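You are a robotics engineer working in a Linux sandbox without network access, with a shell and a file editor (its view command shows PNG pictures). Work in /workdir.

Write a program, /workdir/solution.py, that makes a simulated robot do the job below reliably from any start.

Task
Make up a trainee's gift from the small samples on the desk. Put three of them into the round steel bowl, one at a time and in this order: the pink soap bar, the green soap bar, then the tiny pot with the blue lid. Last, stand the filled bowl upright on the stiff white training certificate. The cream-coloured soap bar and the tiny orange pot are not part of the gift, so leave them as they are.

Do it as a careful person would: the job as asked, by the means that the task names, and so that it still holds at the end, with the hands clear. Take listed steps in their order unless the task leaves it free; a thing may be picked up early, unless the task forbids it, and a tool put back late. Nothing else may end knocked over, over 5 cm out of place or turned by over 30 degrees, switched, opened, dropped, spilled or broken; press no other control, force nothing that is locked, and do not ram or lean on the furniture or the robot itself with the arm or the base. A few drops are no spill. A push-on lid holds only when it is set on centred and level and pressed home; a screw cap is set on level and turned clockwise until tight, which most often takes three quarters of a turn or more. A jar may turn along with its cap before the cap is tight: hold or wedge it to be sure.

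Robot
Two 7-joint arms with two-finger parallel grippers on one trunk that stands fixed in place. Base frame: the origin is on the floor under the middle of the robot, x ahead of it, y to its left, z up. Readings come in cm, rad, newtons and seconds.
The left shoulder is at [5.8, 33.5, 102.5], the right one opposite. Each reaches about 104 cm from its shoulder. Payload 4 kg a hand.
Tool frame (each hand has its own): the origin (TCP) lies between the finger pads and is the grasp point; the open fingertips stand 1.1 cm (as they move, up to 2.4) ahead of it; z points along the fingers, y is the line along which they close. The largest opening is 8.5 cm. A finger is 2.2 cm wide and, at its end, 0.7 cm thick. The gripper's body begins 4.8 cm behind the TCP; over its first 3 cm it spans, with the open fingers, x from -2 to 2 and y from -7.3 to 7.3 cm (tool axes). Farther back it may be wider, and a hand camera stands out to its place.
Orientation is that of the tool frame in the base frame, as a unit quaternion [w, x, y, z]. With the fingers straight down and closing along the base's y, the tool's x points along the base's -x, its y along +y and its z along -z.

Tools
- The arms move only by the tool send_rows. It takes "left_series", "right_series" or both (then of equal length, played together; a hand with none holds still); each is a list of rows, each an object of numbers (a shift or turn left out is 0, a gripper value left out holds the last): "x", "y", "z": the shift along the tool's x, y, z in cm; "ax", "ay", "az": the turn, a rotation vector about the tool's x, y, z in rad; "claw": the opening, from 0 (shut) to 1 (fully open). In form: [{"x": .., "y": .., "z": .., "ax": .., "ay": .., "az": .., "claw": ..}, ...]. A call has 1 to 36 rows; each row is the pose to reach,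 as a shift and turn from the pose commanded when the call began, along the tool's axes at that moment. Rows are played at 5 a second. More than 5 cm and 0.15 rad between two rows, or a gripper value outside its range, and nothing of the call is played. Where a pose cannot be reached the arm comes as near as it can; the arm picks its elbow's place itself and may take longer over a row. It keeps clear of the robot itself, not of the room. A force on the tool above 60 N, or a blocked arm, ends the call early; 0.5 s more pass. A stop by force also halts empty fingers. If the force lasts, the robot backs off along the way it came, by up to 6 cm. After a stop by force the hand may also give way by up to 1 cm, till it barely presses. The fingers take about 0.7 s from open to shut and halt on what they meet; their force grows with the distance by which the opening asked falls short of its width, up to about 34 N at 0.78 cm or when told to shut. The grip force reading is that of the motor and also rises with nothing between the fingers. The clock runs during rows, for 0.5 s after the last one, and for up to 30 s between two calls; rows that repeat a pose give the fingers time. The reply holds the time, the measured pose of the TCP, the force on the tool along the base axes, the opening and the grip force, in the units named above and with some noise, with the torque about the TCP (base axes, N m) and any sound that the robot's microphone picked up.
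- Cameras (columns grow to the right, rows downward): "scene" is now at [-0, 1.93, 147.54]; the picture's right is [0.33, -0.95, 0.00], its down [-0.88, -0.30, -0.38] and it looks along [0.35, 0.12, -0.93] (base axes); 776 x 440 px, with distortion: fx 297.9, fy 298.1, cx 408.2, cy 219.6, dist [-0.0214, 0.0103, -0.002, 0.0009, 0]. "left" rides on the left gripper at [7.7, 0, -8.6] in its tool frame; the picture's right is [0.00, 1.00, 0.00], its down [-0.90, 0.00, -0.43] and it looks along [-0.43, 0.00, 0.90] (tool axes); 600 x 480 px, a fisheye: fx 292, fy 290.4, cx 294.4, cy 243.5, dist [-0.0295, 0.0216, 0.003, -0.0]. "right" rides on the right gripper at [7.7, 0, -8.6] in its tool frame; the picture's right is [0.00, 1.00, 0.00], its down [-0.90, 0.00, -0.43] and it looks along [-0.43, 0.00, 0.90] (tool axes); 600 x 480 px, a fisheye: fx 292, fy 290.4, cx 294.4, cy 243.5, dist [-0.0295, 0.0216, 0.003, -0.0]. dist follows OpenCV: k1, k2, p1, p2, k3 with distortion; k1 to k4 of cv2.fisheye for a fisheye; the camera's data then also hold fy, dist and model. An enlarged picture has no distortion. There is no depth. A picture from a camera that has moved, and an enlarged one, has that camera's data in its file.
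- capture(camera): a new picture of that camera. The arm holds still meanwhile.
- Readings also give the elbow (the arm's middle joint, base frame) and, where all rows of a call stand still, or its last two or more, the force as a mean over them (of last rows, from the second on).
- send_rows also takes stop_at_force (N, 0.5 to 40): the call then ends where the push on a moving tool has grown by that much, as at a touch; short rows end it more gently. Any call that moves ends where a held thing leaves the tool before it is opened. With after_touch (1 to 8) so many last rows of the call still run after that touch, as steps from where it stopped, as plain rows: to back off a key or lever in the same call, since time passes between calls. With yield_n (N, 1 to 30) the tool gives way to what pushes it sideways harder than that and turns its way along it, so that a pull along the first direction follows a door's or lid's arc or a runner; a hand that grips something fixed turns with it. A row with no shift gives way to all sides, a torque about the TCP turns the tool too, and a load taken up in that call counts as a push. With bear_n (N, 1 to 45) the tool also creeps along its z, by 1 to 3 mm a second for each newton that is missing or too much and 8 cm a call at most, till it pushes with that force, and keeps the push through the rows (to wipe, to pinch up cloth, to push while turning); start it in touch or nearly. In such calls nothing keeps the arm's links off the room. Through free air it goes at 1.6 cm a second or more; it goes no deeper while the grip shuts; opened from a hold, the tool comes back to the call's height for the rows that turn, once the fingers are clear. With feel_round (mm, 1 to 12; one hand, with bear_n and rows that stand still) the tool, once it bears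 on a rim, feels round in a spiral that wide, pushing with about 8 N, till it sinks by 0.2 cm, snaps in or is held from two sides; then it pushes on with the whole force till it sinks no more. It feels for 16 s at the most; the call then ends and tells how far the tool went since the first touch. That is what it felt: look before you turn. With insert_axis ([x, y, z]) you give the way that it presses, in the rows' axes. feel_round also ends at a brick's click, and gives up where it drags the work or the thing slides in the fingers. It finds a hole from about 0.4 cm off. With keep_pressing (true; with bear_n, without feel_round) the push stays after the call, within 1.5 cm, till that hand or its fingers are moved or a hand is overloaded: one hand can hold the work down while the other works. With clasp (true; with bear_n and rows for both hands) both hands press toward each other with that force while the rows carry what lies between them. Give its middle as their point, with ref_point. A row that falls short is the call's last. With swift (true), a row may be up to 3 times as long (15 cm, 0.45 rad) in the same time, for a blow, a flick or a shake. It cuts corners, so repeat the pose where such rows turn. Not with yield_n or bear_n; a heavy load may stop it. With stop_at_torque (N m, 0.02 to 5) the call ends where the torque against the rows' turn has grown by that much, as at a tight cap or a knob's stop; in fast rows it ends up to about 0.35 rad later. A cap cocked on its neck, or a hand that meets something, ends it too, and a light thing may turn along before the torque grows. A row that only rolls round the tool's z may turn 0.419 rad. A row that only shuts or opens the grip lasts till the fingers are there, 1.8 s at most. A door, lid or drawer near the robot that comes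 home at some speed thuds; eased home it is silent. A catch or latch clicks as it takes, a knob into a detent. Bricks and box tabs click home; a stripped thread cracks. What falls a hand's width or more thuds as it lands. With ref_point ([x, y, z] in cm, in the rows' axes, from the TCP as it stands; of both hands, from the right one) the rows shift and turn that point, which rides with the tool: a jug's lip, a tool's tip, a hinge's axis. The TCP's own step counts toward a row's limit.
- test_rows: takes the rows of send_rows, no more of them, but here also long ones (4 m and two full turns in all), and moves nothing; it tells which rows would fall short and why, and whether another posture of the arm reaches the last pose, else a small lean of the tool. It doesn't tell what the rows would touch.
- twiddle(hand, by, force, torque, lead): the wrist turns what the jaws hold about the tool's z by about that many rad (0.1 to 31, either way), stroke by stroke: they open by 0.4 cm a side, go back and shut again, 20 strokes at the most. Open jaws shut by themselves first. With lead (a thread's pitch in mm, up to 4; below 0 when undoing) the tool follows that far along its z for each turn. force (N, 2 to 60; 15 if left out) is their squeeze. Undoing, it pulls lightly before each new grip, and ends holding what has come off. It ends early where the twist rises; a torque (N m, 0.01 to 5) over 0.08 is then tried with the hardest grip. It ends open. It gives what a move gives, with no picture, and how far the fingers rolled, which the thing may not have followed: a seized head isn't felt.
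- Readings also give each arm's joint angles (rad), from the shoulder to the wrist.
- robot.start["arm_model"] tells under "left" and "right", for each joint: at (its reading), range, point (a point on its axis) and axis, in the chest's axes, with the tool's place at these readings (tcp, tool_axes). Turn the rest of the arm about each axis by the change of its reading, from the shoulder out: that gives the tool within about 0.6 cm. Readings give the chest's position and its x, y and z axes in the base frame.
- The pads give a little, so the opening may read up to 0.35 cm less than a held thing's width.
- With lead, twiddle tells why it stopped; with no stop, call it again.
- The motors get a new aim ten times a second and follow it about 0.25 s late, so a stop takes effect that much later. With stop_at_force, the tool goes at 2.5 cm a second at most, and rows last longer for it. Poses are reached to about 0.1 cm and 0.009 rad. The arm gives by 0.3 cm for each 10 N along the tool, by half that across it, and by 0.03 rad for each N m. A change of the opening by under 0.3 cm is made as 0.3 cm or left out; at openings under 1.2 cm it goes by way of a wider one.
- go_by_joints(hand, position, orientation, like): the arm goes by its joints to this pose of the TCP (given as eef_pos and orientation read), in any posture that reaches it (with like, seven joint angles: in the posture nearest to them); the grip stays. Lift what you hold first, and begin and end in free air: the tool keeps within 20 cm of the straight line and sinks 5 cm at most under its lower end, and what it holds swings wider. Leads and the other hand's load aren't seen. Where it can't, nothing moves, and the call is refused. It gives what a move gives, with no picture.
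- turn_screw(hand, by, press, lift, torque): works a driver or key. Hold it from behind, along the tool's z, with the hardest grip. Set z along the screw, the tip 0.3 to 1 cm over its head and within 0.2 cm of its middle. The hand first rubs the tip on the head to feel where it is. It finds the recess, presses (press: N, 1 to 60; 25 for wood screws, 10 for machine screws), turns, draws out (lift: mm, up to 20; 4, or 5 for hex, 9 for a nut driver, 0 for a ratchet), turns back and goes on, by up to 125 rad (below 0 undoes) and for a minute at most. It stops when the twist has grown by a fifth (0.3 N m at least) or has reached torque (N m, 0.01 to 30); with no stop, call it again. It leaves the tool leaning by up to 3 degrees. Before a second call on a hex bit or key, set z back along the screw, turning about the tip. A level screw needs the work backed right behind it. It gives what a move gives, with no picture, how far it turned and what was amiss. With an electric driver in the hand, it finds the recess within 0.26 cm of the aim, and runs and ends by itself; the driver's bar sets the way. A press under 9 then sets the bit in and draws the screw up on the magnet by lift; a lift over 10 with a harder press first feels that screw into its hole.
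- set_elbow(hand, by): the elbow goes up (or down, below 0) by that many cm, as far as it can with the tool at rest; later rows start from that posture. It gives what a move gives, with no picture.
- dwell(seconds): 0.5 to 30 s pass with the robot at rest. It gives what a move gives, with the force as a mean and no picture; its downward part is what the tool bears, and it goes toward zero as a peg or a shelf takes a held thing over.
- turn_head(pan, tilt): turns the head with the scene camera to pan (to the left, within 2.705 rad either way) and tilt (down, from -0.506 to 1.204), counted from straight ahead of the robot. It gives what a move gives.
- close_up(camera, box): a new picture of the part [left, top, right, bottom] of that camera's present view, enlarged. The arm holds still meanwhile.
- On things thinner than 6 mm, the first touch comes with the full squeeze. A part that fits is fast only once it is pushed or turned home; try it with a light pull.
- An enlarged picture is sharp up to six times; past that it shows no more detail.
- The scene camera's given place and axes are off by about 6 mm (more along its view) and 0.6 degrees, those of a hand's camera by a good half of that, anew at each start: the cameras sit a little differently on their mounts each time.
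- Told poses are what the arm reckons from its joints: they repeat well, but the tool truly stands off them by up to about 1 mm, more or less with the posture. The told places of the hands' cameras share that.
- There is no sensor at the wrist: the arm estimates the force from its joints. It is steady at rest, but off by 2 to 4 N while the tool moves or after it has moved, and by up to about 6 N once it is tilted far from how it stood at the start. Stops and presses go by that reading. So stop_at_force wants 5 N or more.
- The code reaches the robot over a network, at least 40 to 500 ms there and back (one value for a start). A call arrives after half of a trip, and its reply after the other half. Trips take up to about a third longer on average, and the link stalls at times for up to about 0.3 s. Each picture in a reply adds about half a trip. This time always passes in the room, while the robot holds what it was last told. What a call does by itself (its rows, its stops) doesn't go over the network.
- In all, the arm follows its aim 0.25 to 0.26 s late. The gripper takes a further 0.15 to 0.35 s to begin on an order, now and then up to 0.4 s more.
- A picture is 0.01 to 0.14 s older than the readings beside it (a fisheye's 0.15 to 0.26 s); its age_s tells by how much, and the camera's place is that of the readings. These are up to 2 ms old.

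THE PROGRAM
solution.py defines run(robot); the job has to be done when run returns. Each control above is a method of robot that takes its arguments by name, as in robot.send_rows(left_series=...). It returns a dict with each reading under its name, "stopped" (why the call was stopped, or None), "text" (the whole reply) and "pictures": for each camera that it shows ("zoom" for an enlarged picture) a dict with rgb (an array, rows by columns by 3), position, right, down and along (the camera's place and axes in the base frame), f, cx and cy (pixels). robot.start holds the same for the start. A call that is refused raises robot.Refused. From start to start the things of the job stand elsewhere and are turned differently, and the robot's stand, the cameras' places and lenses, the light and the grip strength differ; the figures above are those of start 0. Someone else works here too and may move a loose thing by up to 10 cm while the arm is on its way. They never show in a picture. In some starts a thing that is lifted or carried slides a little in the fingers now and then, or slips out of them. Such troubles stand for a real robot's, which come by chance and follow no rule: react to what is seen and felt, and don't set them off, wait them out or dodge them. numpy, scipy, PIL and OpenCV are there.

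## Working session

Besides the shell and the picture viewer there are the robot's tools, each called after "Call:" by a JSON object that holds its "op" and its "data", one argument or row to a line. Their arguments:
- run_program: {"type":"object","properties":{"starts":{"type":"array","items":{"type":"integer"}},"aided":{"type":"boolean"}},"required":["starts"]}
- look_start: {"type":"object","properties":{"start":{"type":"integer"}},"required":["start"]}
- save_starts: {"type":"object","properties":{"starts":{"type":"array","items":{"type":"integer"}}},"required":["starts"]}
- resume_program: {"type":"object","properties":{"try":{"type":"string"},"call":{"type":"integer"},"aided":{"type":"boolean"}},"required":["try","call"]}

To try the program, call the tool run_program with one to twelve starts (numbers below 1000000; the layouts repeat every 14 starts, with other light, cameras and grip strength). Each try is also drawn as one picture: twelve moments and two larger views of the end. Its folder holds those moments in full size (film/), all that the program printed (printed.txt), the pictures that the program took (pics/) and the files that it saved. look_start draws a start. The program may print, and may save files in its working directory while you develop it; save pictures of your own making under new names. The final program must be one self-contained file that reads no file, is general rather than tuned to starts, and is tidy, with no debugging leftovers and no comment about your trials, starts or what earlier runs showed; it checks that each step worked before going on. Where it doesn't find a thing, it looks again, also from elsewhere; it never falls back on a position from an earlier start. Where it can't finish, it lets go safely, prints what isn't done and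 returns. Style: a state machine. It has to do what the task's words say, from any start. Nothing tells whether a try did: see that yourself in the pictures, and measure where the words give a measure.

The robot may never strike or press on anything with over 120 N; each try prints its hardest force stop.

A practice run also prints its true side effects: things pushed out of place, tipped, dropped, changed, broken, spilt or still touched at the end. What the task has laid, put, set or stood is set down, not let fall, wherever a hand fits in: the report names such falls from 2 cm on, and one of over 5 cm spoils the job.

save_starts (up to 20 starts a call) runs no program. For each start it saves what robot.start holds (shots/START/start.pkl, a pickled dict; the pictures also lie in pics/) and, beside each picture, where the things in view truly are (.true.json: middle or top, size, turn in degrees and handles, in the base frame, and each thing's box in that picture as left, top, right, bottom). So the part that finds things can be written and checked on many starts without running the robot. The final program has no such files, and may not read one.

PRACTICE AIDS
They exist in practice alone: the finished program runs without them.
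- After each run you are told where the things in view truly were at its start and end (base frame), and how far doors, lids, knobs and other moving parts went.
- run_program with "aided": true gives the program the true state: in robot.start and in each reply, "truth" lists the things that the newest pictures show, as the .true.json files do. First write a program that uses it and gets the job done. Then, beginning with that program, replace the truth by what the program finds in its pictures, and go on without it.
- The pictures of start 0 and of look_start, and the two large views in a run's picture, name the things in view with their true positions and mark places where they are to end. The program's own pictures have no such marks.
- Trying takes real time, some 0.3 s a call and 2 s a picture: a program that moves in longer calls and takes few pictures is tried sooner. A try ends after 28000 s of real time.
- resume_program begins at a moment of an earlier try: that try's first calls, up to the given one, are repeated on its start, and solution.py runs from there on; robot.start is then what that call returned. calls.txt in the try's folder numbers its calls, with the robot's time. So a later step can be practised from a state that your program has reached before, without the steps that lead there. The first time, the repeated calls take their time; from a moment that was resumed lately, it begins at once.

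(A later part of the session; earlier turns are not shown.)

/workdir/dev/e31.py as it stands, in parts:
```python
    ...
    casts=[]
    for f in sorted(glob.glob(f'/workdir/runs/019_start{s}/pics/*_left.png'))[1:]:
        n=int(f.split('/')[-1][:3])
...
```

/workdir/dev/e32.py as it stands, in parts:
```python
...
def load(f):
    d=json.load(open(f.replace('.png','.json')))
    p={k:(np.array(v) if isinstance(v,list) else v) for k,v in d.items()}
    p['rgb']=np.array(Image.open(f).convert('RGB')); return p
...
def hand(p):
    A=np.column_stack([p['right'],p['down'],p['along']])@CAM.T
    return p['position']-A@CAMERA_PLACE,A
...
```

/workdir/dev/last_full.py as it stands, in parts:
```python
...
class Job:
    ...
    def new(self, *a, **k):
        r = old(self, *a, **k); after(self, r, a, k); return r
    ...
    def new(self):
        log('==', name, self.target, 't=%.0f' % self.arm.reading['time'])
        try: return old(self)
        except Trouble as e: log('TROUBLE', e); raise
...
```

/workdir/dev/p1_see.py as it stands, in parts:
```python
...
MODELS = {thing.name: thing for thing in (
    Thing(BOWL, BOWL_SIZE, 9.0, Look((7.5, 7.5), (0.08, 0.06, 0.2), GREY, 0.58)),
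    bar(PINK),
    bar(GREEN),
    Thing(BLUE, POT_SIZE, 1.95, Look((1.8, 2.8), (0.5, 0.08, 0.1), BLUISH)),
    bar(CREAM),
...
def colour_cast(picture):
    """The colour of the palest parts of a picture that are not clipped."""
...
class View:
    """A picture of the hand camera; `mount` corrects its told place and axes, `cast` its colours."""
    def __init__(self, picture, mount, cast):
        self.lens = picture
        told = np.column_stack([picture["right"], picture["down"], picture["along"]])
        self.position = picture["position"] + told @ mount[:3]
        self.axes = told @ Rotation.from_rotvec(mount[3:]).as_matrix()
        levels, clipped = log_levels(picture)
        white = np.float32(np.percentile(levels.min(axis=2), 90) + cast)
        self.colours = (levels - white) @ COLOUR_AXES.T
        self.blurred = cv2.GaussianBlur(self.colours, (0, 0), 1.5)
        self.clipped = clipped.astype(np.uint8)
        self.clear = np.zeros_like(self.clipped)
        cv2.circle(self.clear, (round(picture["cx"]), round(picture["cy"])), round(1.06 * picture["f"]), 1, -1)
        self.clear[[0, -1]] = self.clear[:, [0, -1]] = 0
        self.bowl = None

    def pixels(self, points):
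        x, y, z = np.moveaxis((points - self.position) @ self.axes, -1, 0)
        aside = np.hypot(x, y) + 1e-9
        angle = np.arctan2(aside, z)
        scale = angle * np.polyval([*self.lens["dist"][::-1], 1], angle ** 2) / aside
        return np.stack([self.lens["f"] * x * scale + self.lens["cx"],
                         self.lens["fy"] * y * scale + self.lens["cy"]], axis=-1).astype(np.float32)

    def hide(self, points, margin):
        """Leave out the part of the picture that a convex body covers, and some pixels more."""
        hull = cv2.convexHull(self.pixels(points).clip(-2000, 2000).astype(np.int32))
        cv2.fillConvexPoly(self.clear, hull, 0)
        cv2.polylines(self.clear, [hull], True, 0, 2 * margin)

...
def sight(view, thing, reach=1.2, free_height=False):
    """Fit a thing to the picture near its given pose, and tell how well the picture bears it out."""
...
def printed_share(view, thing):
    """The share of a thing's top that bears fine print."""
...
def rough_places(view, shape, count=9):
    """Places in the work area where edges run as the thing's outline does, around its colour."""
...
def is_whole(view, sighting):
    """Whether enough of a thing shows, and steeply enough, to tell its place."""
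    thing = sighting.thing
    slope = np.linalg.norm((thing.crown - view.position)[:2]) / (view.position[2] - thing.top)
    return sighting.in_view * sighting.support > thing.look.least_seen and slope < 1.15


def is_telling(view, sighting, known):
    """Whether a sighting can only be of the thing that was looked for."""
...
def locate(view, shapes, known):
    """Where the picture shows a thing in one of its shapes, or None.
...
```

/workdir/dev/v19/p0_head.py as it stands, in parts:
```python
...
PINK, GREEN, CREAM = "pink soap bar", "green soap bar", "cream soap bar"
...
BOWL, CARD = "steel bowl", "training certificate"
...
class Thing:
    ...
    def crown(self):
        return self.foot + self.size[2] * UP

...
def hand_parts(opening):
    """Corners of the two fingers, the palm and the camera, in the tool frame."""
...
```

View /workdir/tmp_a.png

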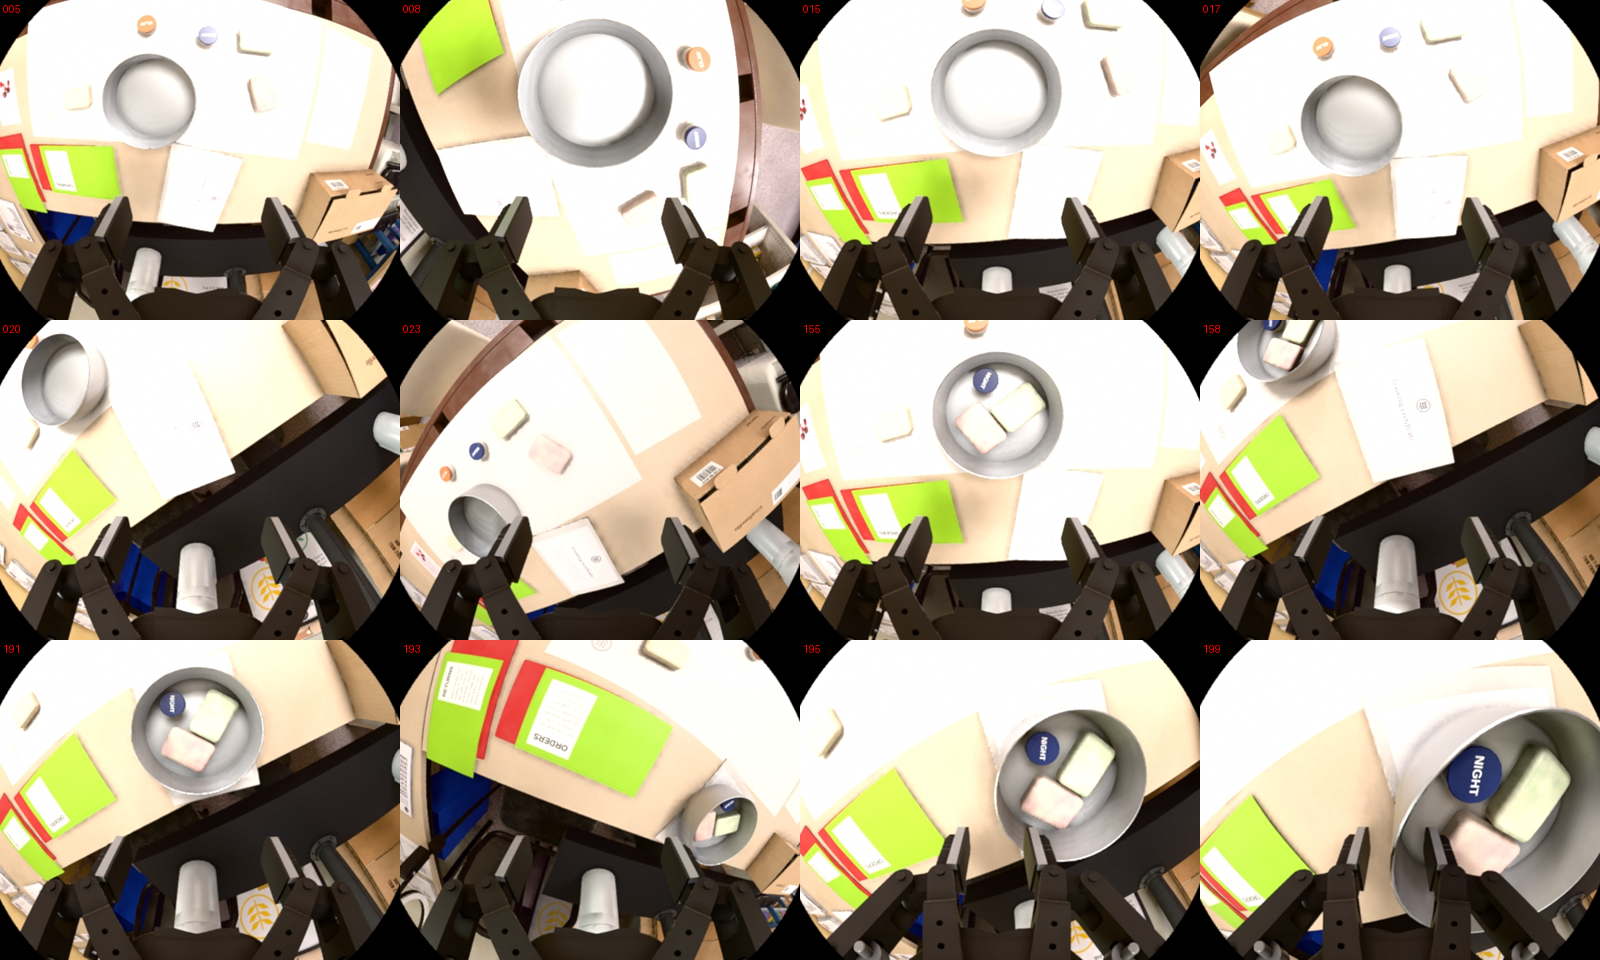

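```bash
cd /workdir/dev; cat > e40.py <<'E'
from e32 import *
D='/workdir/runs/027_start28015/pics/'
fs=sorted(glob.glob(D+'*_left.png'))[1:]
def ds(s): return '%s yaw %.0f view %.2f sup %.2f sharp %.2f con %.2f col %s'%(s.thing.foot,np.degrees(s.thing.yaw),s.in_view,s.support,s.sharpness,s.contrast,s.colour)
casts=[]
for f in fs:
    p=load(f); casts.append(colour_cast(p))
    if f[-12:-9] not in ('191','193','158','020'): continue
    v=View(p,np.zeros(6),np.median(casts,axis=0)); pl,A=hand(p)
    for part,m in zip(hand_parts(8.5),(6,6,1)): v.hide(pl+part@A.T,m)
    known={CARD:replace(MODELS[CARD],foot=np.array([35.9,16.1,75]),yaw=np.radians(167))}
    b=locate(v,[MODELS[BOWL]],known); print(f[-12:],'bowl',b and b.foot, 'cast',np.median(casts,axis=0))
    if b: known[BOWL]=b; v.bowl=b
    print(' again',ds(sight(v,known[CARD])))
    for r in rough_places(v,MODELS[CARD]):
        s=sight(v,r); print('  ',ds(s),is_telling(v,s,known),is_whole(v,s),'print %.4f'%printed_share(v,s.thing))
    t=replace(MODELS[CARD],foot=np.array([41.2,49.5,75.5])); px=v.pixels(t.foot[None,None])[0,0].astype(int); print(' folder rgb',p['rgb'][px[1],px[0]])
E
python3 e40.py
```

```text
020_left.png bowl [60.35 24.93 75.  ] cast [0.05 0.02 0.  ]
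 again [35.62 16.08 75.  ] yaw 166 view 1.00 sup 0.80 sharp 0.67 con 0.27 col [0. 0. 0. 0.]
   [42.3  48.19 75.  ] yaw 82 view 1.00 sup 0.98 sharp 0.81 con 0.10 col [0. 0. 0. 0.] True True print 0.0253
   [35.63 16.07 75.  ] yaw 166 view 1.00 sup 0.80 sharp 0.67 con 0.27 col [0. 0. 0. 0.] False True print 0.0031
   [40.92 38.34 75.  ] yaw 85 view 0.96 sup 0.64 sharp 0.60 con 0.09 col [0. 0. 0. 0.] False True print 0.0000
   [32.84 -3.4  75.  ] yaw 90 view 1.00 sup 0.60 sharp 0.55 con 1.00 col [-0.36  0.23  0.02  0.06] False True print 0.0003
   [37.9  60.03 75.  ] yaw 178 view 0.56 sup 1.00 sharp 0.89 con 1.00 col [-0.43  0.79 -0.02 -0.01] False False print 0.0078
   [37.02 28.25 75.  ] yaw 176 view 0.92 sup 0.64 sharp 0.57 con 1.00 col [-0.3   0.24  0.01  0.04] False True print 0.0000
   [ 32.14 -17.87  75.  ] yaw -1 view 0.75 sup 0.64 sharp 0.62 con 0.99 col [-0.38  0.36  0.    0.07] False True print 0.0990
   [58.17 50.27 75.  ] yaw 87 view 0.86 sup 0.59 sharp 0.49 con 0.01 col [0. 0. 0. 0.] False False print 0.0538
   [ 30.53 -34.67  75.  ] yaw -1 view 0.34 sup 1.00 sharp 0.94 con 1.00 col [-0.81  0.41 -0.01  0.06] False False print 0.0000
 folder rgb [231 255  93]
158_left.png bowl None cast [0.09 0.04 0.  ]
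 again [35.79 16.03 75.  ] yaw 166 view 1.00 sup 0.90 sharp 0.74 con 0.27 col [0. 0. 0. 0.]
   [41.47 48.57 75.  ] yaw 87 view 1.00 sup 1.00 sharp 0.91 con 1.00 col [-0.42  0.62 -0.46 -0.34] False True print 0.0551
   [35.79 16.02 75.  ] yaw 166 view 1.00 sup 0.90 sharp 0.74 con 0.27 col [0. 0. 0. 0.] True True print 0.0079
   [41.26 38.71 75.  ] yaw 90 view 1.00 sup 0.68 sharp 0.63 con 0.99 col [-0.37  0.21 -0.03  0.01] False True print 0.0028
   [42.33 63.65 75.  ] yaw 87 view 1.00 sup 0.66 sharp 0.64 con 1.00 col [-0.73  0.56  0.3   0.39] False False print 0.1482
   [32.83 -3.28 75.  ] yaw 89 view 1.00 sup 0.59 sharp 0.55 con 0.98 col [-0.32  0.19 -0.    0.03] False True print 0.0040
   [37.01 28.21 75.  ] yaw -4 view 1.00 sup 0.59 sharp 0.55 con 1.00 col [-0.34  0.19 -0.01  0.02] False True print 0.0000
   [58.   50.52 75.  ] yaw 87 view 0.91 sup 0.68 sharp 0.55 con 1.00 col [-0.4   0.18 -0.04 -0.  ] False True print 0.0997
   [25.32 56.41 75.  ] yaw 86 view 0.44 sup 0.86 sharp 0.80 con 0.98 col [-0.28  0.2  -0.01  0.02] False False print 0.0000
   [25.37 38.09 75.  ] yaw 92 view 0.78 sup 0.60 sharp 0.54 con 1.00 col [-2.34  0.31 -0.    0.06] False True print 0.0872
 folder rgb [209 255  82]
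191_left.png bowl [36.24 15.95 75.5 ] cast [0.09 0.04 0.  ]
 again [35.73 15.92 75.  ] yaw 166 view 0.56 sup 0.63 sharp 0.60 con 0.44 col [0. 0. 0. 0.]
   [41.47 48.56 75.  ] yaw 87 view 1.00 sup 1.00 sharp 0.90 con 0.19 col [0. 0. 0. 0.] True True print 0.0510
   [41.2  38.86 75.  ] yaw 89 view 0.86 sup 0.80 sharp 0.70 con 0.02 col [0. 0. 0. 0.] False True print 0.0000
   [42.46 63.52 75.  ] yaw 86 view 1.00 sup 0.71 sharp 0.65 con 1.00 col [-0.66  0.63  0.18  0.28] False False print 0.1522
   [36.96 28.21 75.  ] yaw 176 view 0.72 sup 0.83 sharp 0.73 con 1.00 col [-0.31  0.16 -0.01 -0.  ] False True print 0.0003
   [32.84 -3.32 75.  ] yaw 90 view 0.76 sup 0.70 sharp 0.66 con 0.99 col [-0.33  0.19  0.    0.03] False True print 0.0000
   [58.02 50.3  75.  ] yaw 86 view 0.72 sup 0.64 sharp 0.54 con 0.01 col [0. 0. 0. 0.] False False print 0.0844
   [25.3  56.19 75.  ] yaw 86 view 0.43 sup 0.88 sharp 0.82 con 0.98 col [-0.3   0.21 -0.03  0.01] False False print 0.0000
   [35.71 15.85 75.  ] yaw 166 view 0.56 sup 0.63 sharp 0.60 con 0.44 col [0. 0. 0. 0.] False True print 0.0000
   [58.64 35.5  75.  ] yaw 85 view 0.65 sup 0.52 sharp 0.42 con 0.00 col [0. 0. 0. 0.] False True print 0.0501
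 folder rgb [216 255  87]
193_left.png bowl None cast [0.09 0.04 0.  ]
 again [36.17 15.08 75.  ] yaw 169 view 0.66 sup 0.92 sharp 0.64 con 0.92 col [-0.54  0.09 -0.01  0.  ]
   [41.43 48.56 75.  ] yaw 87 view 1.00 sup 1.00 sharp 0.90 con 0.95 col [-0.49  0.92 -0.74 -0.57] False True print 0.0549
   [41.23 39.03 75.  ] yaw 90 view 1.00 sup 0.74 sharp 0.66 con 0.99 col [-0.48  0.91 -0.74 -0.57] False True print 0.0000
   [37.6  59.74 75.  ] yaw -2 view 1.00 sup 0.85 sharp 0.75 con 0.97 col [-0.38  0.26 -0.    0.03] False True print 0.0907
   [37.03 28.43 75.  ] yaw 176 view 0.85 sup 0.62 sharp 0.60 con 0.88 col [-0.52  0.16 -0.01  0.01] False True print 0.0850
   [37.35 11.79 75.  ] yaw 78 view 0.78 sup 0.75 sharp 0.61 con 0.91 col [-0.63  0.1  -0.02 -0.02] False True print 0.2554
   [58.34 52.22 75.  ] yaw 87 view 0.58 sup 0.70 sharp 0.61 con 1.00 col [-0.43  0.18 -0.01  0.01] False True print 0.0768
   [33.71 -7.02 75.  ] yaw -3 view 0.66 sup 0.70 sharp 0.58 con 0.81 col [-0.5   0.1  -0.04 -0.03] False False print 0.0240
   [55.4   1.63 75.  ] yaw 84 view 0.94 sup 0.50 sharp 0.37 con 0.00 col [0. 0. 0. 0.] False False print 0.0000
   [25.49 40.4  75.  ] yaw 93 view 1.00 sup 0.65 sharp 0.52 con 0.96 col [-2.23  0.24 -0.    0.05] False True print 0.1466
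 folder rgb [202 254  82]
```

```bash
cd /workdir/dev; cat > e41.py <<'E'
from e32 import *
from PIL import ImageDraw
D='/workdir/runs/027_start28015/pics/'
fs=sorted(glob.glob(D+'*_left.png'))[1:]
def ds(s): return '%s yaw %.0f view %.2f sup %.2f sharp %.2f con %.2f col %s'%(s.thing.foot,np.degrees(s.thing.yaw),s.in_view,s.support,s.sharpness,s.contrast,s.colour.round(3))
np.set_printoptions(precision=3)
casts=[]; V=[]
for f in fs:
    p=load(f); casts.append(colour_cast(p))
    if int(f[-12:-9])>122: break
    v=View(p,np.zeros(6),np.median(casts,axis=0)); pl,A=hand(p)
    for part,m in zip(hand_parts(8.5),(6,6,1)): v.hide(pl+part@A.T,m)
    V.append((f[-12:-9],v))
G=None
for n,v in V[::-1]:
    G=locate(v,[MODELS[GREEN]],{})
    if G: break
print(n,G.foot,G.yaw)
W=Image.new('RGB',(1500,750))
for i,(n,v) in enumerate(V):
    s=sight(v,G); px=v.pixels(G.crown[None,None])[0,0].astype(int)
    ok=0<=px[0]<600 and 0<=px[1]<480
    print(n,ds(s),is_telling(v,s,{}),is_whole(v,s),v.lens['rgb'][px[1]-2:px[1]+3,px[0]-2:px[0]+3].mean((0,1)).round() if ok else '', 'clip %.2f'%v.clipped[v.clear>0].mean(), casts[i].round(2))
    im=Image.fromarray(v.lens['rgb']).crop((px[0]-60,px[1]-60,px[0]+60,px[1]+60)).resize((150,150)); ImageDraw.Draw(im).text((3,3),n,fill='red'); W.paste(im,(i%10*150,i//10*150))
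W.save('../tmp_a.png')
E
python3 e41.py
```

```text
122 [73.332  3.688 75.   ] 1.527575020559985
005 [73.275  3.762 75.   ] yaw 89 view 1.00 sup 0.52 sharp 0.39 con 0.00 col [0. 0. 0. 0.] False False [255. 255. 255.] clip 0.68 [0.06 0.03 0.  ]
008 [74.247  2.201 75.   ] yaw 97 view 0.68 sup 0.43 sharp 0.33 con 0.38 col [0. 0. 0. 0.] False False [254. 255. 254.] clip 0.54 [0.04 0.01 0.  ]
012 [73.332  3.688 75.   ] yaw 88 view 0.00 sup 0.00 sharp 0.00 con 0.00 col [0. 0. 0. 0.] False False  clip 0.49 [0.04 0.02 0.  ]
015 [73.594  2.2   75.   ] yaw 97 view 0.64 sup 0.67 sharp 0.49 con 0.23 col [0. 0. 0. 0.] False False [255. 255. 255.] clip 0.73 [0.04 0.02 0.  ]
017 [73.201  3.683 75.   ] yaw 89 view 1.00 sup 0.51 sharp 0.39 con 0.00 col [0. 0. 0. 0.] False False [255. 255. 255.] clip 0.69 [0.05 0.03 0.  ]
020 [73.332  3.688 75.   ] yaw 88 view 0.00 sup 0.00 sharp 0.00 con 0.00 col [0. 0. 0. 0.] False False  clip 0.50 [0.07 0.04 0.  ]
023 [73.364  3.914 75.   ] yaw 90 view 1.00 sup 0.98 sharp 0.60 con 0.00 col [0. 0. 0. 0.] False True [255. 255. 233.] clip 0.55 [0.09 0.04 0.  ]
026 [73.131  3.331 75.   ] yaw 89 view 1.00 sup 1.00 sharp 0.63 con 1.00 col [-0.48   0.176 -0.062 -0.03 ] True True [255. 255. 230.] clip 0.54 [0.08 0.03 0.  ]
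028 [73.332  3.688 75.   ] yaw 88 view 0.00 sup 0.00 sharp 0.00 con 0.00 col [0. 0. 0. 0.] False False  clip 0.36 [0.08 0.04 0.  ]
031 [73.032  4.177 75.   ] yaw 90 view 1.00 sup 0.52 sharp 0.44 con 0.00 col [0. 0. 0. 0.] False False [255. 255. 249.] clip 0.59 [0.11 0.05 0.  ]
033 [72.958  3.582 75.   ] yaw 88 view 1.00 sup 0.91 sharp 0.59 con 1.00 col [-0.472  0.172 -0.07  -0.041] True True [255. 255. 237.] clip 0.56 [0.12 0.05 0.  ]
036 [72.975  3.882 75.   ] yaw 90 view 1.00 sup 0.38 sharp 0.30 con 0.00 col [0. 0. 0. 0.] False False [254. 254. 254.] clip 0.82 [0.09 0.04 0.  ]
039 [72.639  4.021 75.   ] yaw 93 view 1.00 sup 0.43 sharp 0.35 con 1.00 col [-0.351  0.152 -0.034 -0.008] False False [255. 255. 255.] clip 0.76 [0.09 0.03 0.  ]
041 [73.821  4.414 75.   ] yaw 90 view 1.00 sup 0.42 sharp 0.31 con 0.00 col [0. 0. 0. 0.] False False [255. 255. 255.] clip 0.60 [0.09 0.02 0.  ]
044 [72.583  3.89  75.   ] yaw 87 view 0.33 sup 1.00 sharp 0.78 con 1.00 col [-0.512  0.154 -0.037 -0.009] False False  clip 0.58 [0.09 0.03 0.  ]
048 [72.926  4.013 75.   ] yaw 89 view 0.57 sup 0.67 sharp 0.63 con 0.00 col [0. 0. 0. 0.] False False [255. 255. 255.] clip 0.78 [0.09 0.04 0.  ]
053 [73.332  3.688 75.   ] yaw 88 view 0.00 sup 0.00 sharp 0.00 con 0.00 col [0. 0. 0. 0.] False False  clip 0.51 [0.07 0.03 0.  ]
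061 [73.155  3.731 75.   ] yaw 102 view 0.70 sup 0.76 sharp 0.57 con 1.00 col [-0.4    0.144 -0.059 -0.033] False False [254. 255. 254.] clip 0.66 [0.06 0.03 0.  ]
063 [72.901  4.337 75.   ] yaw 89 view 1.00 sup 0.54 sharp 0.42 con 0.00 col [0. 0. 0. 0.] False False [255. 255. 255.] clip 0.72 [0.12 0.02 0.  ]
066 [72.926  3.746 75.   ] yaw 90 view 1.00 sup 0.51 sharp 0.38 con 0.00 col [0. 0. 0. 0.] False False [255. 255. 254.] clip 0.70 [0.11 0.04 0.  ]
068 [73.447  4.537 75.   ] yaw 89 view 1.00 sup 0.43 sharp 0.30 con 0.00 col [0. 0. 0. 0.] False False [255. 255. 255.] clip 0.59 [0.12 0.01 0.  ]
071 [73.089  3.713 75.   ] yaw 89 view 1.00 sup 0.62 sharp 0.50 con 0.00 col [0. 0. 0. 0.] False False [255. 255. 251.] clip 0.69 [0.1  0.04 0.  ]
073 [73.131  3.889 75.   ] yaw 90 view 1.00 sup 0.14 sharp 0.15 con 0.00 col [0. 0. 0. 0.] False False [255. 255. 255.] clip 0.65 [0.11 0.04 0.  ]
075 [72.958  3.914 75.   ] yaw 90 view 1.00 sup 0.61 sharp 0.49 con 0.00 col [0. 0. 0. 0.] False False [254. 255. 248.] clip 0.70 [0.09 0.04 0.  ]
078 [73.045  3.882 75.   ] yaw 89 view 1.00 sup 0.50 sharp 0.37 con 0.00 col [0. 0. 0. 0.] False False [255. 255. 255.] clip 0.73 [0.06 0.03 0.  ]
080 [73.332  3.688 75.   ] yaw 88 view 0.00 sup 0.00 sharp 0.00 con 0.00 col [0. 0. 0. 0.] False False  clip 0.50 [0.08 0.04 0.  ]
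083 [73.862  3.879 75.   ] yaw 92 view 1.00 sup 0.45 sharp 0.33 con 0.08 col [0. 0. 0. 0.] False False [255. 255. 255.] clip 0.73 [0.07 0.03 0.  ]
085 [73.169  3.647 75.   ] yaw 96 view 1.00 sup 0.56 sharp 0.42 con 1.00 col [-0.368  0.153 -0.06  -0.032] False False [255. 255. 255.] clip 0.76 [0.07 0.03 0.  ]
088 [73.332  3.688 75.   ] yaw 88 view 0.00 sup 0.00 sharp 0.00 con 0.00 col [0. 0. 0. 0.] False False  clip 0.54 [0.08 0.04 0.  ]
090 [73.038  4.157 75.   ] yaw 89 view 1.00 sup 0.45 sharp 0.34 con 0.00 col [0. 0. 0. 0.] False False [255. 255. 255.] clip 0.61 [0.12 0.05 0.  ]
093 [72.831  3.688 75.   ] yaw 88 view 1.00 sup 0.67 sharp 0.52 con 1.00 col [-0.429  0.162 -0.073 -0.045] False True [255. 255. 243.] clip 0.59 [0.13 0.05 0.  ]
096 [73.537  2.257 75.   ] yaw 98 view 0.64 sup 0.67 sharp 0.50 con 0.23 col [0. 0. 0. 0.] False False [255. 255. 255.] clip 0.75 [0.05 0.02 0.  ]
099 [72.975  3.746 75.   ] yaw 90 view 1.00 sup 0.60 sharp 0.42 con 0.00 col [0. 0. 0. 0.] False False [255. 255. 249.] clip 0.70 [0.11 0.05 0.  ]
101 [73.275  4.119 75.   ] yaw 90 view 1.00 sup 0.59 sharp 0.46 con 0.00 col [0. 0. 0. 0.] False False [255. 255. 254.] clip 0.51 [0.12 0.05 0.  ]
104 [73.     3.819 75.   ] yaw 90 view 1.00 sup 0.51 sharp 0.39 con 0.00 col [0. 0. 0. 0.] False False [255. 255. 255.] clip 0.72 [0.1  0.04 0.  ]
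106 [73.246  3.743 75.   ] yaw 90 view 1.00 sup 0.75 sharp 0.49 con 0.00 col [0. 0. 0. 0.] False True [255. 255. 242.] clip 0.55 [0.13 0.05 0.  ]
108 [72.757  4.321 75.   ] yaw 88 view 1.00 sup 0.56 sharp 0.45 con 0.00 col [0. 0. 0. 0.] False False [255. 254. 254.] clip 0.65 [0.12 0.02 0.  ]
111 [73.114  3.701 75.   ] yaw 90 view 1.00 sup 0.28 sharp 0.21 con 0.00 col [0. 0. 0. 0.] False False [255. 255. 255.] clip 0.77 [0.11 0.05 0.  ]
113 [73.169  4.152 75.   ] yaw 90 view 1.00 sup 0.69 sharp 0.57 con 0.00 col [0. 0. 0. 0.] False True [255. 255. 246.] clip 0.48 [0.11 0.05 0.  ]
115 [73.064  3.513 75.   ] yaw 94 view 1.00 sup 0.43 sharp 0.33 con 0.00 col [0. 0. 0. 0.] False False [255. 255. 255.] clip 0.78 [0.11 0.05 0.  ]
118 [73.213  4.225 75.   ] yaw 90 view 1.00 sup 0.46 sharp 0.32 con 0.00 col [0. 0. 0. 0.] False False [255. 255. 255.] clip 0.58 [0.13 0.03 0.  ]
120 [73.089  3.931 75.   ] yaw 90 view 1.00 sup 0.56 sharp 0.44 con 0.00 col [0. 0. 0. 0.] False False [255. 255. 252.] clip 0.71 [0.09 0.04 0.  ]
122 [73.332  3.688 75.   ] yaw 88 view 1.00 sup 0.91 sharp 0.57 con 1.00 col [-0.328  0.146 -0.095 -0.069] True True [255. 255. 239.] clip 0.53 [0.07 0.03 0.  ]
```

View /workdir/tmp_a.png

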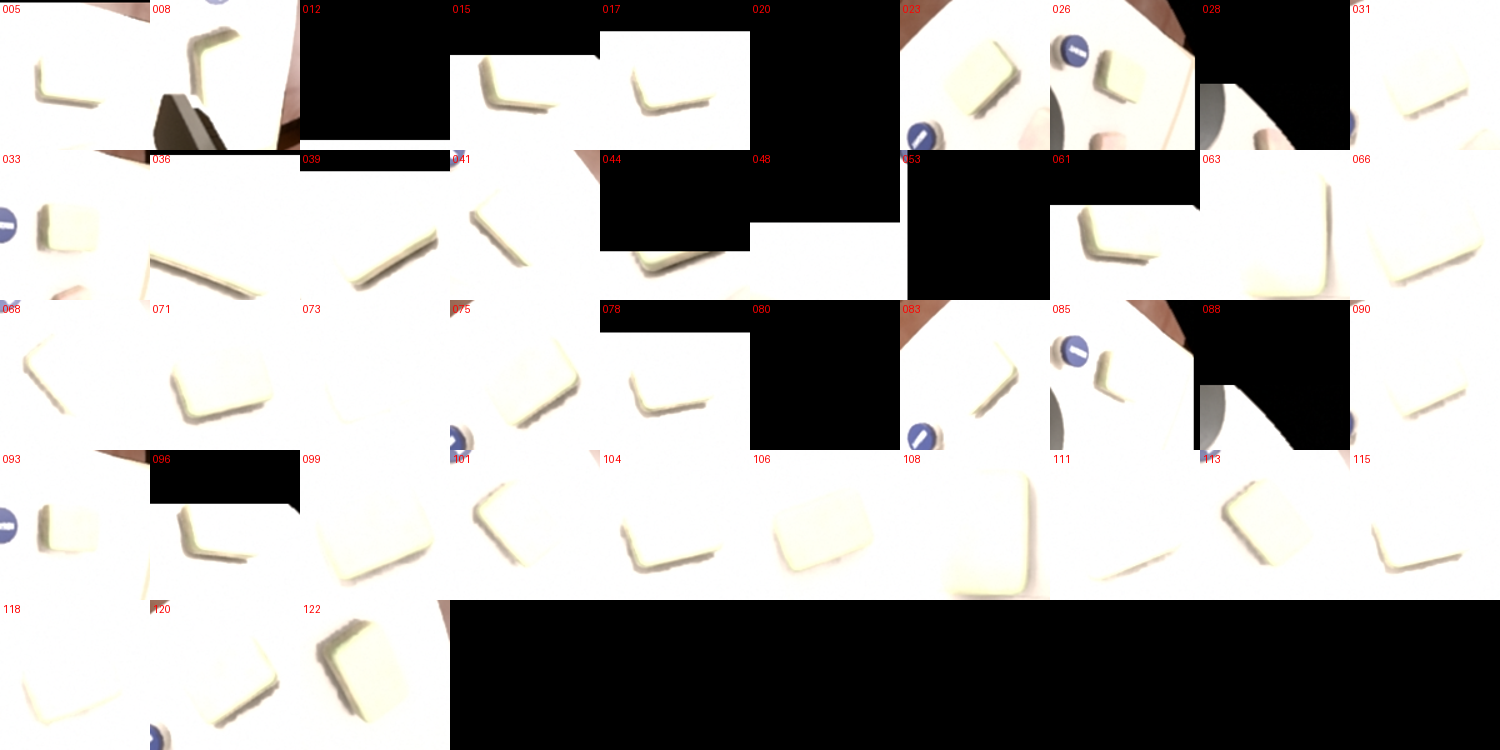

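```bash
cd /workdir; cp solution.py dev/solution_v27.py; mkdir -p dev/v27; cp dev/p[0-4]_*.py dev/v27/; cat > solution.py <<'E'
import numpy as np
def run(robot):
    def rep(n, r):
        for k, p in r["pictures"].items():
            a = p["rgb"]; print(n, k, a.shape, a.mean((0, 1)).round(), (a.max(2) > 251).mean().round(2), {x: (np.round(p[x], 2) if x != 'model' else p[x]) for x in p if x in ("f", "cx", "cy", "model", "age_s")}, r["time"])
    for i in range(3):
        rep("cap", robot.capture(camera="left"))
    rep("zoom", robot.close_up(camera="left", box=[320, 20, 480, 180]))
    rep("zoom", robot.close_up(camera="left", box=[100, 0, 500, 260]))
    rep("zoom", robot.close_up(camera="left", box=[360, 40, 410, 90]))
    rep("scene", robot.capture(camera="scene"))
    rep("scene", robot.close_up(camera="scene", box=[300, 100, 620, 300]))
    rep("right", robot.capture(camera="right"))
E
```

```text
(no output)
```

Call:
{"op": "resume_program", "data": {
  "try": "027_start28015",
  "call": 3
}}

```text
start 28015: the program crashed; ended at 13 s after 1 calls; force stops 0; side effects: none; picture: runs/028_start28015/film.png
truly, at the start (base frame, cm): unstamped soap bar middle [61.7, 1.9, 76.2], turned 19.0 degrees; steel wash bowl middle [60.0, 25.0, 78.8], turned 90.0 degrees; unstamped soap bar middle [73.0, 4.0, 76.2], turned 90.0 degrees; sample pot middle [73.0, 14.0, 76.4], turned 90.0 degrees; certificate holder middle [35.7, 16.2, 75.3], turned 166.0 degrees; toner box lid middle [34.2, -29.8, 87.2], turned to 4.6 degrees (shut 0.0, open 130.0); toner box middle [33.8, -29.8, 80.6], turned 92.0 degrees; new toner cartridge middle [33.8, -29.8, 79.4], turned 92.0 degrees; green folder middle [41.2, 49.5, 75.5], its own corners [[48.9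, 36.2, 75.3], [49.8, 62.2, 75.5], [33.5, 62.8, 75.5], [32.6, 36.8, 75.4]], 100% lying open; unstamped soap bar middle [62.0, 44.0, 76.2], turned 90.0 degrees; wrapping paper offcut middle [65.0, -21.2, 75.0], its own corners [[79.1, -31.1, 75.0], [80.7, -14.2, 75.0], [50.9, -11.3, 75.0], [49.3, -28.2, 75.0]], 100% lying open; red board folder middle [41.6, 54.5, 75.2], turned 87.0 degrees; large white wrapping sheet middle [67.2, 25.5, 75.0], its own corners [[81.6, -13.1, 75.0], [88.7, 60.6, 75.0], [52.8, 64.1, 75.1], [45.7, -9.6, 75.0]], 100% lying open
truly, at the end (base frame, cm): unstamped soap bar middle [61.7, 1.9, 76.2], turned 19.0 degrees; steel wash bowl middle [60.0, 25.0, 78.8], turned 90.0 degrees; unstamped soap bar middle [73.0, 4.0, 76.2], turned 90.0 degrees; sample pot middle [73.0, 14.0, 76.4], turned 90.0 degrees; certificate holder middle [35.7, 16.2, 75.3], turned 166.0 degrees; toner box lid middle [34.2, -29.8, 87.2], turned to 4.6 degrees (shut 0.0, open 130.0); large white wrapping sheet middle [67.2, 25.5, 75.0], its own corners [[81.6, -13.1, 75.0], [88.7, 60.6, 75.0], [52.8, 64.1, 75.1], [45.7, -9.6, 75.0]], 100% lying open; toner box middle [33.8, -29.8, 80.6], turned 92.0 degrees; new toner cartridge middle [33.8, -29.8, 79.4], turned 92.0 degrees; sample pot middle [76.0, 26.0, 76.4], turned 90.0 degrees; unstamped soap bar middle [62.0, 44.0, 76.2], turned 90.0 degrees
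truly, parts that move: toner box lid turns from 0 (shut) to 130 (open) degrees: 4.6 at the start, 4.6 to 4.6 on the way, 4.6 at the end
Traceback (most recent call last):
  File "solution.py", line 7, in run
    rep("cap", robot.capture(camera="left"))
    ~~~^^^^^^^^^^^^^^^^^^^^^^^^^^^^^^^^^^^^^
  File "solution.py", line 5, in rep
    a = p["rgb"]; print(n, k, a.shape, a.mean((0, 1)).round(), (a.max(2) > 251).mean().round(2), {x: (np.round(p[x], 2) if x != 'model' else p[x]) for x in p if x in ("f", "cx", "cy", "model", "age_s")}, r["time"])
                                                                                                                                                                                                            ~^^^^^^^^
KeyError: 'time'
```

```bash
cd /workdir; sed -i 's/, r\["time"\])/)/' solution.py
```

```text
(no output)
```

Call:
{"op": "resume_program", "data": {
  "try": "027_start28015",
  "call": 3
}}

```text
start 28015: the program ran to its end; ended at 15 s after 9 calls; force stops 0; side effects: none; picture: runs/029_start28015/film.png
truly, at the start (base frame, cm): unstamped soap bar middle [61.7, 1.9, 76.2], turned 19.0 degrees; steel wash bowl middle [60.0, 25.0, 78.8], turned 90.0 degrees; unstamped soap bar middle [73.0, 4.0, 76.2], turned 90.0 degrees; sample pot middle [73.0, 14.0, 76.4], turned 90.0 degrees; certificate holder middle [35.7, 16.2, 75.3], turned 166.0 degrees; toner box lid middle [34.2, -29.8, 87.2], turned to 4.6 degrees (shut 0.0, open 130.0); toner box middle [33.8, -29.8, 80.6], turned 92.0 degrees; new toner cartridge middle [33.8, -29.8, 79.4], turned 92.0 degrees; green folder middle [41.2, 49.5, 75.5], its own corners [[48.9, 36.2, 75.3], [49.8, 62.2, 75.5], [33.5, 62.8,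 75.5], [32.6, 36.8, 75.4]], 100% lying open; unstamped soap bar middle [62.0, 44.0, 76.2], turned 90.0 degrees; wrapping paper offcut middle [65.0, -21.2, 75.0], its own corners [[79.1, -31.1, 75.0], [80.7, -14.2, 75.0], [50.9, -11.3, 75.0], [49.3, -28.2, 75.0]], 100% lying open; red board folder middle [41.6, 54.5, 75.2], turned 87.0 degrees; large white wrapping sheet middle [67.2, 25.5, 75.0], its own corners [[81.6, -13.1, 75.0], [88.7, 60.6, 75.0], [52.8, 64.1, 75.1], [45.7, -9.6, 75.0]], 100% lying open
truly, at the end (base frame, cm): unstamped soap bar middle [61.7, 1.9, 76.2], turned 19.0 degrees; steel wash bowl middle [60.0, 25.0, 78.8], turned 90.0 degrees; unstamped soap bar middle [73.0, 4.0, 76.2], turned 90.0 degrees; sample pot middle [73.0, 14.0, 76.4], turned 90.0 degrees; certificate holder middle [35.7, 16.2, 75.3], turned 166.0 degrees; toner box lid middle [34.2, -29.8, 87.2], turned to 4.6 degrees (shut 0.0, open 130.0); large white wrapping sheet middle [67.2, 25.5, 75.0], its own corners [[81.6, -13.1, 75.0], [88.7, 60.6, 75.0], [52.8, 64.1, 75.1], [45.7, -9.6, 75.0]], 100% lying open; toner box middle [33.8, -29.8, 80.6], turned 92.0 degrees; new toner cartridge middle [33.8, -29.8, 79.4], turned 92.0 degrees; sample pot middle [76.0, 26.0, 76.4], turned 90.0 degrees; unstamped soap bar middle [62.0, 44.0, 76.2], turned 90.0 degrees
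truly, parts that move: toner box lid turns from 0 (shut) to 130 (open) degrees: 4.6 at the start, 4.6 to 4.6 on the way, 4.6 at the end
cap left (480, 600, 3) [180. 171. 156.] 0.49 {'f': np.float64(292.0), 'cx': np.float64(294.4), 'cy': np.float64(243.5), 'model': 'fisheye', 'age_s': np.float64(0.21)}
cap left (480, 600, 3) [179. 171. 155.] 0.49 {'f': np.float64(292.0), 'cx': np.float64(294.4), 'cy': np.float64(243.5), 'model': 'fisheye', 'age_s': np.float64(0.24)}
cap left (480, 600, 3) [177. 168. 153.] 0.47 {'f': np.float64(292.0), 'cx': np.float64(294.4), 'cy': np.float64(243.5), 'model': 'fisheye', 'age_s': np.float64(0.24)}
zoom zoom (600, 600, 3) [248. 246. 243.] 0.93 {'f': np.float64(608.8), 'cx': np.float64(-31.2), 'cy': np.float64(735.6), 'age_s': np.float64(0.21)}
zoom zoom (600, 600, 3) [200. 186. 169.] 0.45 {'f': np.float64(251.6), 'cx': np.float64(286.6), 'cy': np.float64(477.5), 'age_s': np.float64(0.22)}
zoom zoom (600, 600, 3) [246. 244. 238.] 0.86 {'f': np.float64(1888.8), 'cx': np.float64(-431.8), 'cy': np.float64(1734.8), 'age_s': np.float64(0.24)}
scene scene (440, 776, 3) [144. 124. 106.] 0.0 {'f': np.float64(365.7), 'cx': np.float64(408.2), 'cy': np.float64(219.6), 'model': 'radial', 'age_s': np.float64(0.03)}
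scene zoom (443, 776, 3) [173. 156. 135.] 0.0 {'f': np.float64(805.1), 'cx': np.float64(273.0), 'cy': np.float64(263.7), 'age_s': np.float64(0.04)}
right right (480, 600, 3) [142. 123. 106.] 0.25 {'f': np.float64(292.0), 'cx': np.float64(294.4), 'cy': np.float64(243.5), 'model': 'fisheye', 'age_s': np.float64(0.24)}
```

```bash
cd /workdir; ls runs/029_start28015/pics; python3 -c "
from PIL import Image, ImageDraw
import glob
fs=sorted(glob.glob('runs/029_start28015/pics/*.png'))[-7:]
W=Image.new('RGB',(1600,800))
for i,f in enumerate(fs):
    im=Image.open(f); im.thumbnail((400,400)); ImageDraw.Draw(im).text((3,3),f[-14:],fill='red'); W.paste(im,(i%4*400,i//4*400))
W.save('tmp_a.png')
"

```

```text
005_left.json
005_left.png
006_left.json
006_left.png
007_left.json
007_left.png
008_zoom.json
008_zoom.png
009_zoom.json
009_zoom.png
010_zoom.json
010_zoom.png
011_scene.json
011_scene.png
012_zoom.json
012_zoom.png
013_right.json
013_right.png
```

View /workdir/tmp_a.png

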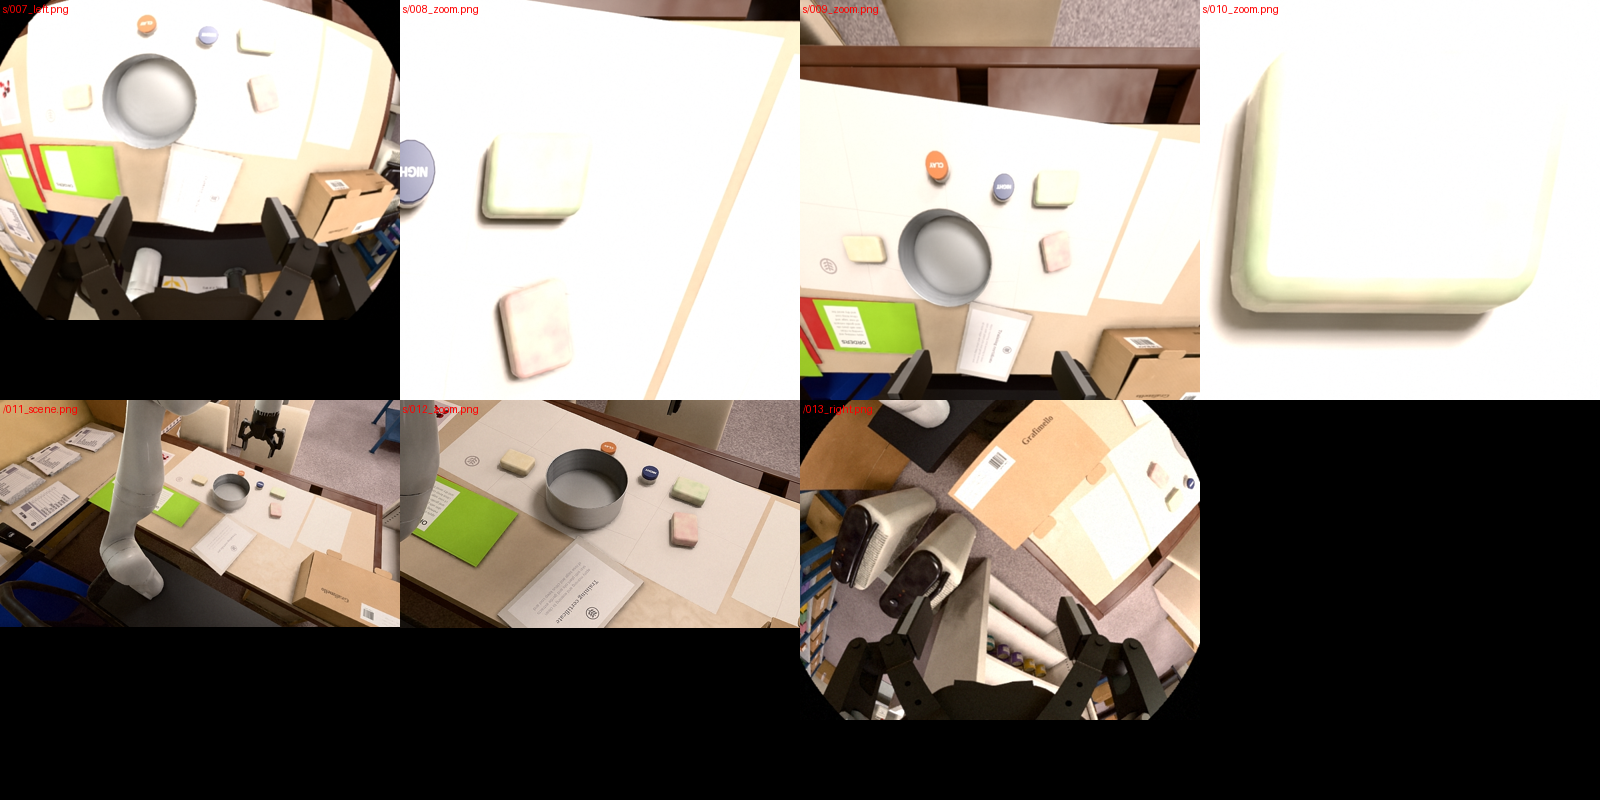

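```bash
cd /workdir; cat > solution.py <<'E'
import numpy as np
def run(robot):
    def px(p, P):
        x, y, z = (np.array(P) - p["position"]) @ np.column_stack([p["right"], p["down"], p["along"]])
        if p.get("model") == "fisheye":
            r = np.hypot(x, y); t = np.arctan2(r, z); s = t * np.polyval([*p["dist"][::-1], 1], t * t) / r
        else: s = 1 / z
        return int(p["f"] * x * s + p["cx"]), int(p.get("fy", p["f"]) * y * s + p["cy"])
    def rep(n, r):
        for k, p in r["pictures"].items():
            a = p["rgb"]; out = []
            for P in ([60, 25, 76], [73, 4, 77.4], [61.7, 1.9, 77.4], [41, 42, 75.6]):
                u, v = px(p, P); out.append(a[v-3:v+4, u-3:u+4].mean((0, 1)).round() if 3 < u < 597 and 3 < v < a.shape[0] - 3 else None)
            print(n, *out)
    for i in range(10):
        rep("cap", robot.capture(camera="left"))
    for box in ([100, 0, 500, 260], [100, 0, 500, 260], [100, 0, 500, 260],[100, 0, 500, 260], [150, 20, 450, 260], [150, 20, 450, 260], [0, 0, 600, 480], [0, 0, 600, 480], [200, 20, 440, 200], [200, 20, 440, 200]):
        rep("zoom%s" % box, robot.close_up(camera="left", box=box))
    for i in range(6):
        robot.dwell(seconds=4); rep("cap", robot.capture(camera="left"))
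E
```

```text
(no output)
```

Call:
{"op": "resume_program", "data": {
  "try": "027_start28015",
  "call": 3
}}

```text
start 28015: the program ran to its end; ended at 45 s after 32 calls; force stops 0; side effects: none; picture: runs/030_start28015/film.png
truly, at the start (base frame, cm): unstamped soap bar middle [61.7, 1.9, 76.2], turned 19.0 degrees; steel wash bowl middle [60.0, 25.0, 78.8], turned 90.0 degrees; unstamped soap bar middle [73.0, 4.0, 76.2], turned 90.0 degrees; sample pot middle [73.0, 14.0, 76.4], turned 90.0 degrees; certificate holder middle [35.7, 16.2, 75.3], turned 166.0 degrees; toner box lid middle [34.2, -29.8, 87.2], turned to 4.6 degrees (shut 0.0, open 130.0); toner box middle [33.8, -29.8, 80.6], turned 92.0 degrees; new toner cartridge middle [33.8, -29.8, 79.4], turned 92.0 degrees; green folder middle [41.2, 49.5, 75.5], its own corners [[48.9, 36.2, 75.3], [49.8, 62.2, 75.5], [33.5, 62.8, 75.5], [32.6, 36.8, 75.4]], 100% lying open; unstamped soap bar middle [62.0, 44.0, 76.2], turned 90.0 degrees; wrapping paper offcut middle [65.0, -21.2, 75.0], its own corners [[79.1, -31.1, 75.0], [80.7, -14.2, 75.0], [50.9, -11.3, 75.0], [49.3, -28.2, 75.0]], 100% lying open; red board folder middle [41.6, 54.5, 75.2], turned 87.0 degrees; large white wrapping sheet middle [67.2, 25.5, 75.0], its own corners [[81.6, -13.1, 75.0], [88.7, 60.6, 75.0], [52.8, 64.1, 75.1], [45.7, -9.6, 75.0]], 100% lying open
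truly, at the end (base frame, cm): unstamped soap bar middle [61.7, 1.9, 76.2], turned 19.0 degrees; steel wash bowl middle [60.0, 25.0, 78.8], turned 90.0 degrees; unstamped soap bar middle [73.0, 4.0, 76.2], turned 90.0 degrees; sample pot middle [73.0, 14.0, 76.4], turned 90.0 degrees; certificate holder middle [35.7, 16.2, 75.3], turned 166.0 degrees; toner box lid middle [34.2, -29.8, 87.2], turned to 4.6 degrees (shut 0.0, open 130.0); large white wrapping sheet middle [67.2, 25.5, 75.0], its own corners [[81.6, -13.1, 75.0], [88.7, 60.6, 75.0], [52.8, 64.1, 75.1], [45.7, -9.6, 75.0]], 100% lying open; toner box middle [33.8, -29.8, 80.6], turned 92.0 degrees; new toner cartridge middle [33.8, -29.8, 79.4], turned 92.0 degrees; sample pot middle [76.0, 26.0, 76.4], turned 90.0 degrees; unstamped soap bar middle [62.0, 44.0, 76.2], turned 90.0 degrees
truly, parts that move: toner box lid turns from 0 (shut) to 130 (open) degrees: 4.6 at the start, 4.6 to 4.6 on the way, 4.6 at the end
cap [240. 231. 223.] [255. 255. 255.] [255. 255. 246.] [207. 255.  70.]
cap [237. 229. 221.] [255. 255. 255.] [255. 255. 246.] [205. 255.  68.]
cap [231. 223. 216.] [255. 255. 255.] [255. 254. 240.] [200. 254.  66.]
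cap [244. 236. 228.] [255. 255. 255.] [255. 255. 253.] [211. 255.  70.]
cap [225. 217. 210.] [255. 255. 252.] [254. 249. 233.] [195. 248.  64.]
cap [254. 247. 238.] [255. 255. 255.] [255. 255. 255.] [222. 255.  74.]
cap [230. 223. 215.] [255. 255. 255.] [255. 254. 239.] [199. 253.  66.]
cap [226. 219. 211.] [255. 255. 254.] [255. 250. 234.] [196. 249.  65.]
cap [233. 226. 218.] [255. 255. 255.] [255. 255. 242.] [202. 255.  67.]
cap [255. 255. 248.] [255. 255. 255.] [255. 255. 255.] [230. 255.  78.]
zoom[100, 0, 500, 260] [223. 215. 207.] [255. 255. 255.] [255. 255. 252.] [198. 252.  60.]
zoom[100, 0, 500, 260] [217. 209. 201.] [255. 255. 255.] [255. 255. 246.] [192. 244.  57.]
zoom[100, 0, 500, 260] [218. 211. 202.] [255. 255. 255.] [255. 255. 247.] [194. 246.  58.]
zoom[100, 0, 500, 260] [220. 212. 204.] [255. 255. 255.] [255. 255. 249.] [195. 248.  59.]
zoom[150, 20, 450, 260] [210. 203. 195.] [255. 255. 255.] [255. 254. 237.] [186. 237.  56.]
zoom[150, 20, 450, 260] [228. 220. 211.] [255. 254. 255.] [255. 255. 255.] [202. 255.  61.]
zoom[0, 0, 600, 480] [213. 206. 199.] [255. 255. 254.] [255. 254. 238.] [185. 236.  56.]
zoom[0, 0, 600, 480] [208. 201. 194.] [255. 255. 249.] [255. 251. 232.] [181. 230.  54.]
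zoom[200, 20, 440, 200] [190. 184. 176.] [255. 255. 231.] [255. 231. 214.] None
zoom[200, 20, 440, 200] [215. 208. 199.] [255. 255. 255.] [255. 255. 242.] None
cap [234. 226. 218.] [255. 255. 255.] [255. 255. 243.] [202. 255.  67.]
cap [238. 230. 222.] [255. 255. 255.] [255. 255. 247.] [205. 255.  68.]
cap [241. 233. 225.] [255. 255. 255.] [255. 255. 250.] [209. 255.  70.]
cap [250. 242. 233.] [255. 255. 255.] [255. 255. 255.] [217. 255.  73.]
cap [243. 235. 227.] [255. 255. 255.] [255. 255. 252.] [210. 255.  70.]
cap [239. 231. 223.] [255. 255. 255.] [255. 255. 248.] [208. 255.  70.]
```

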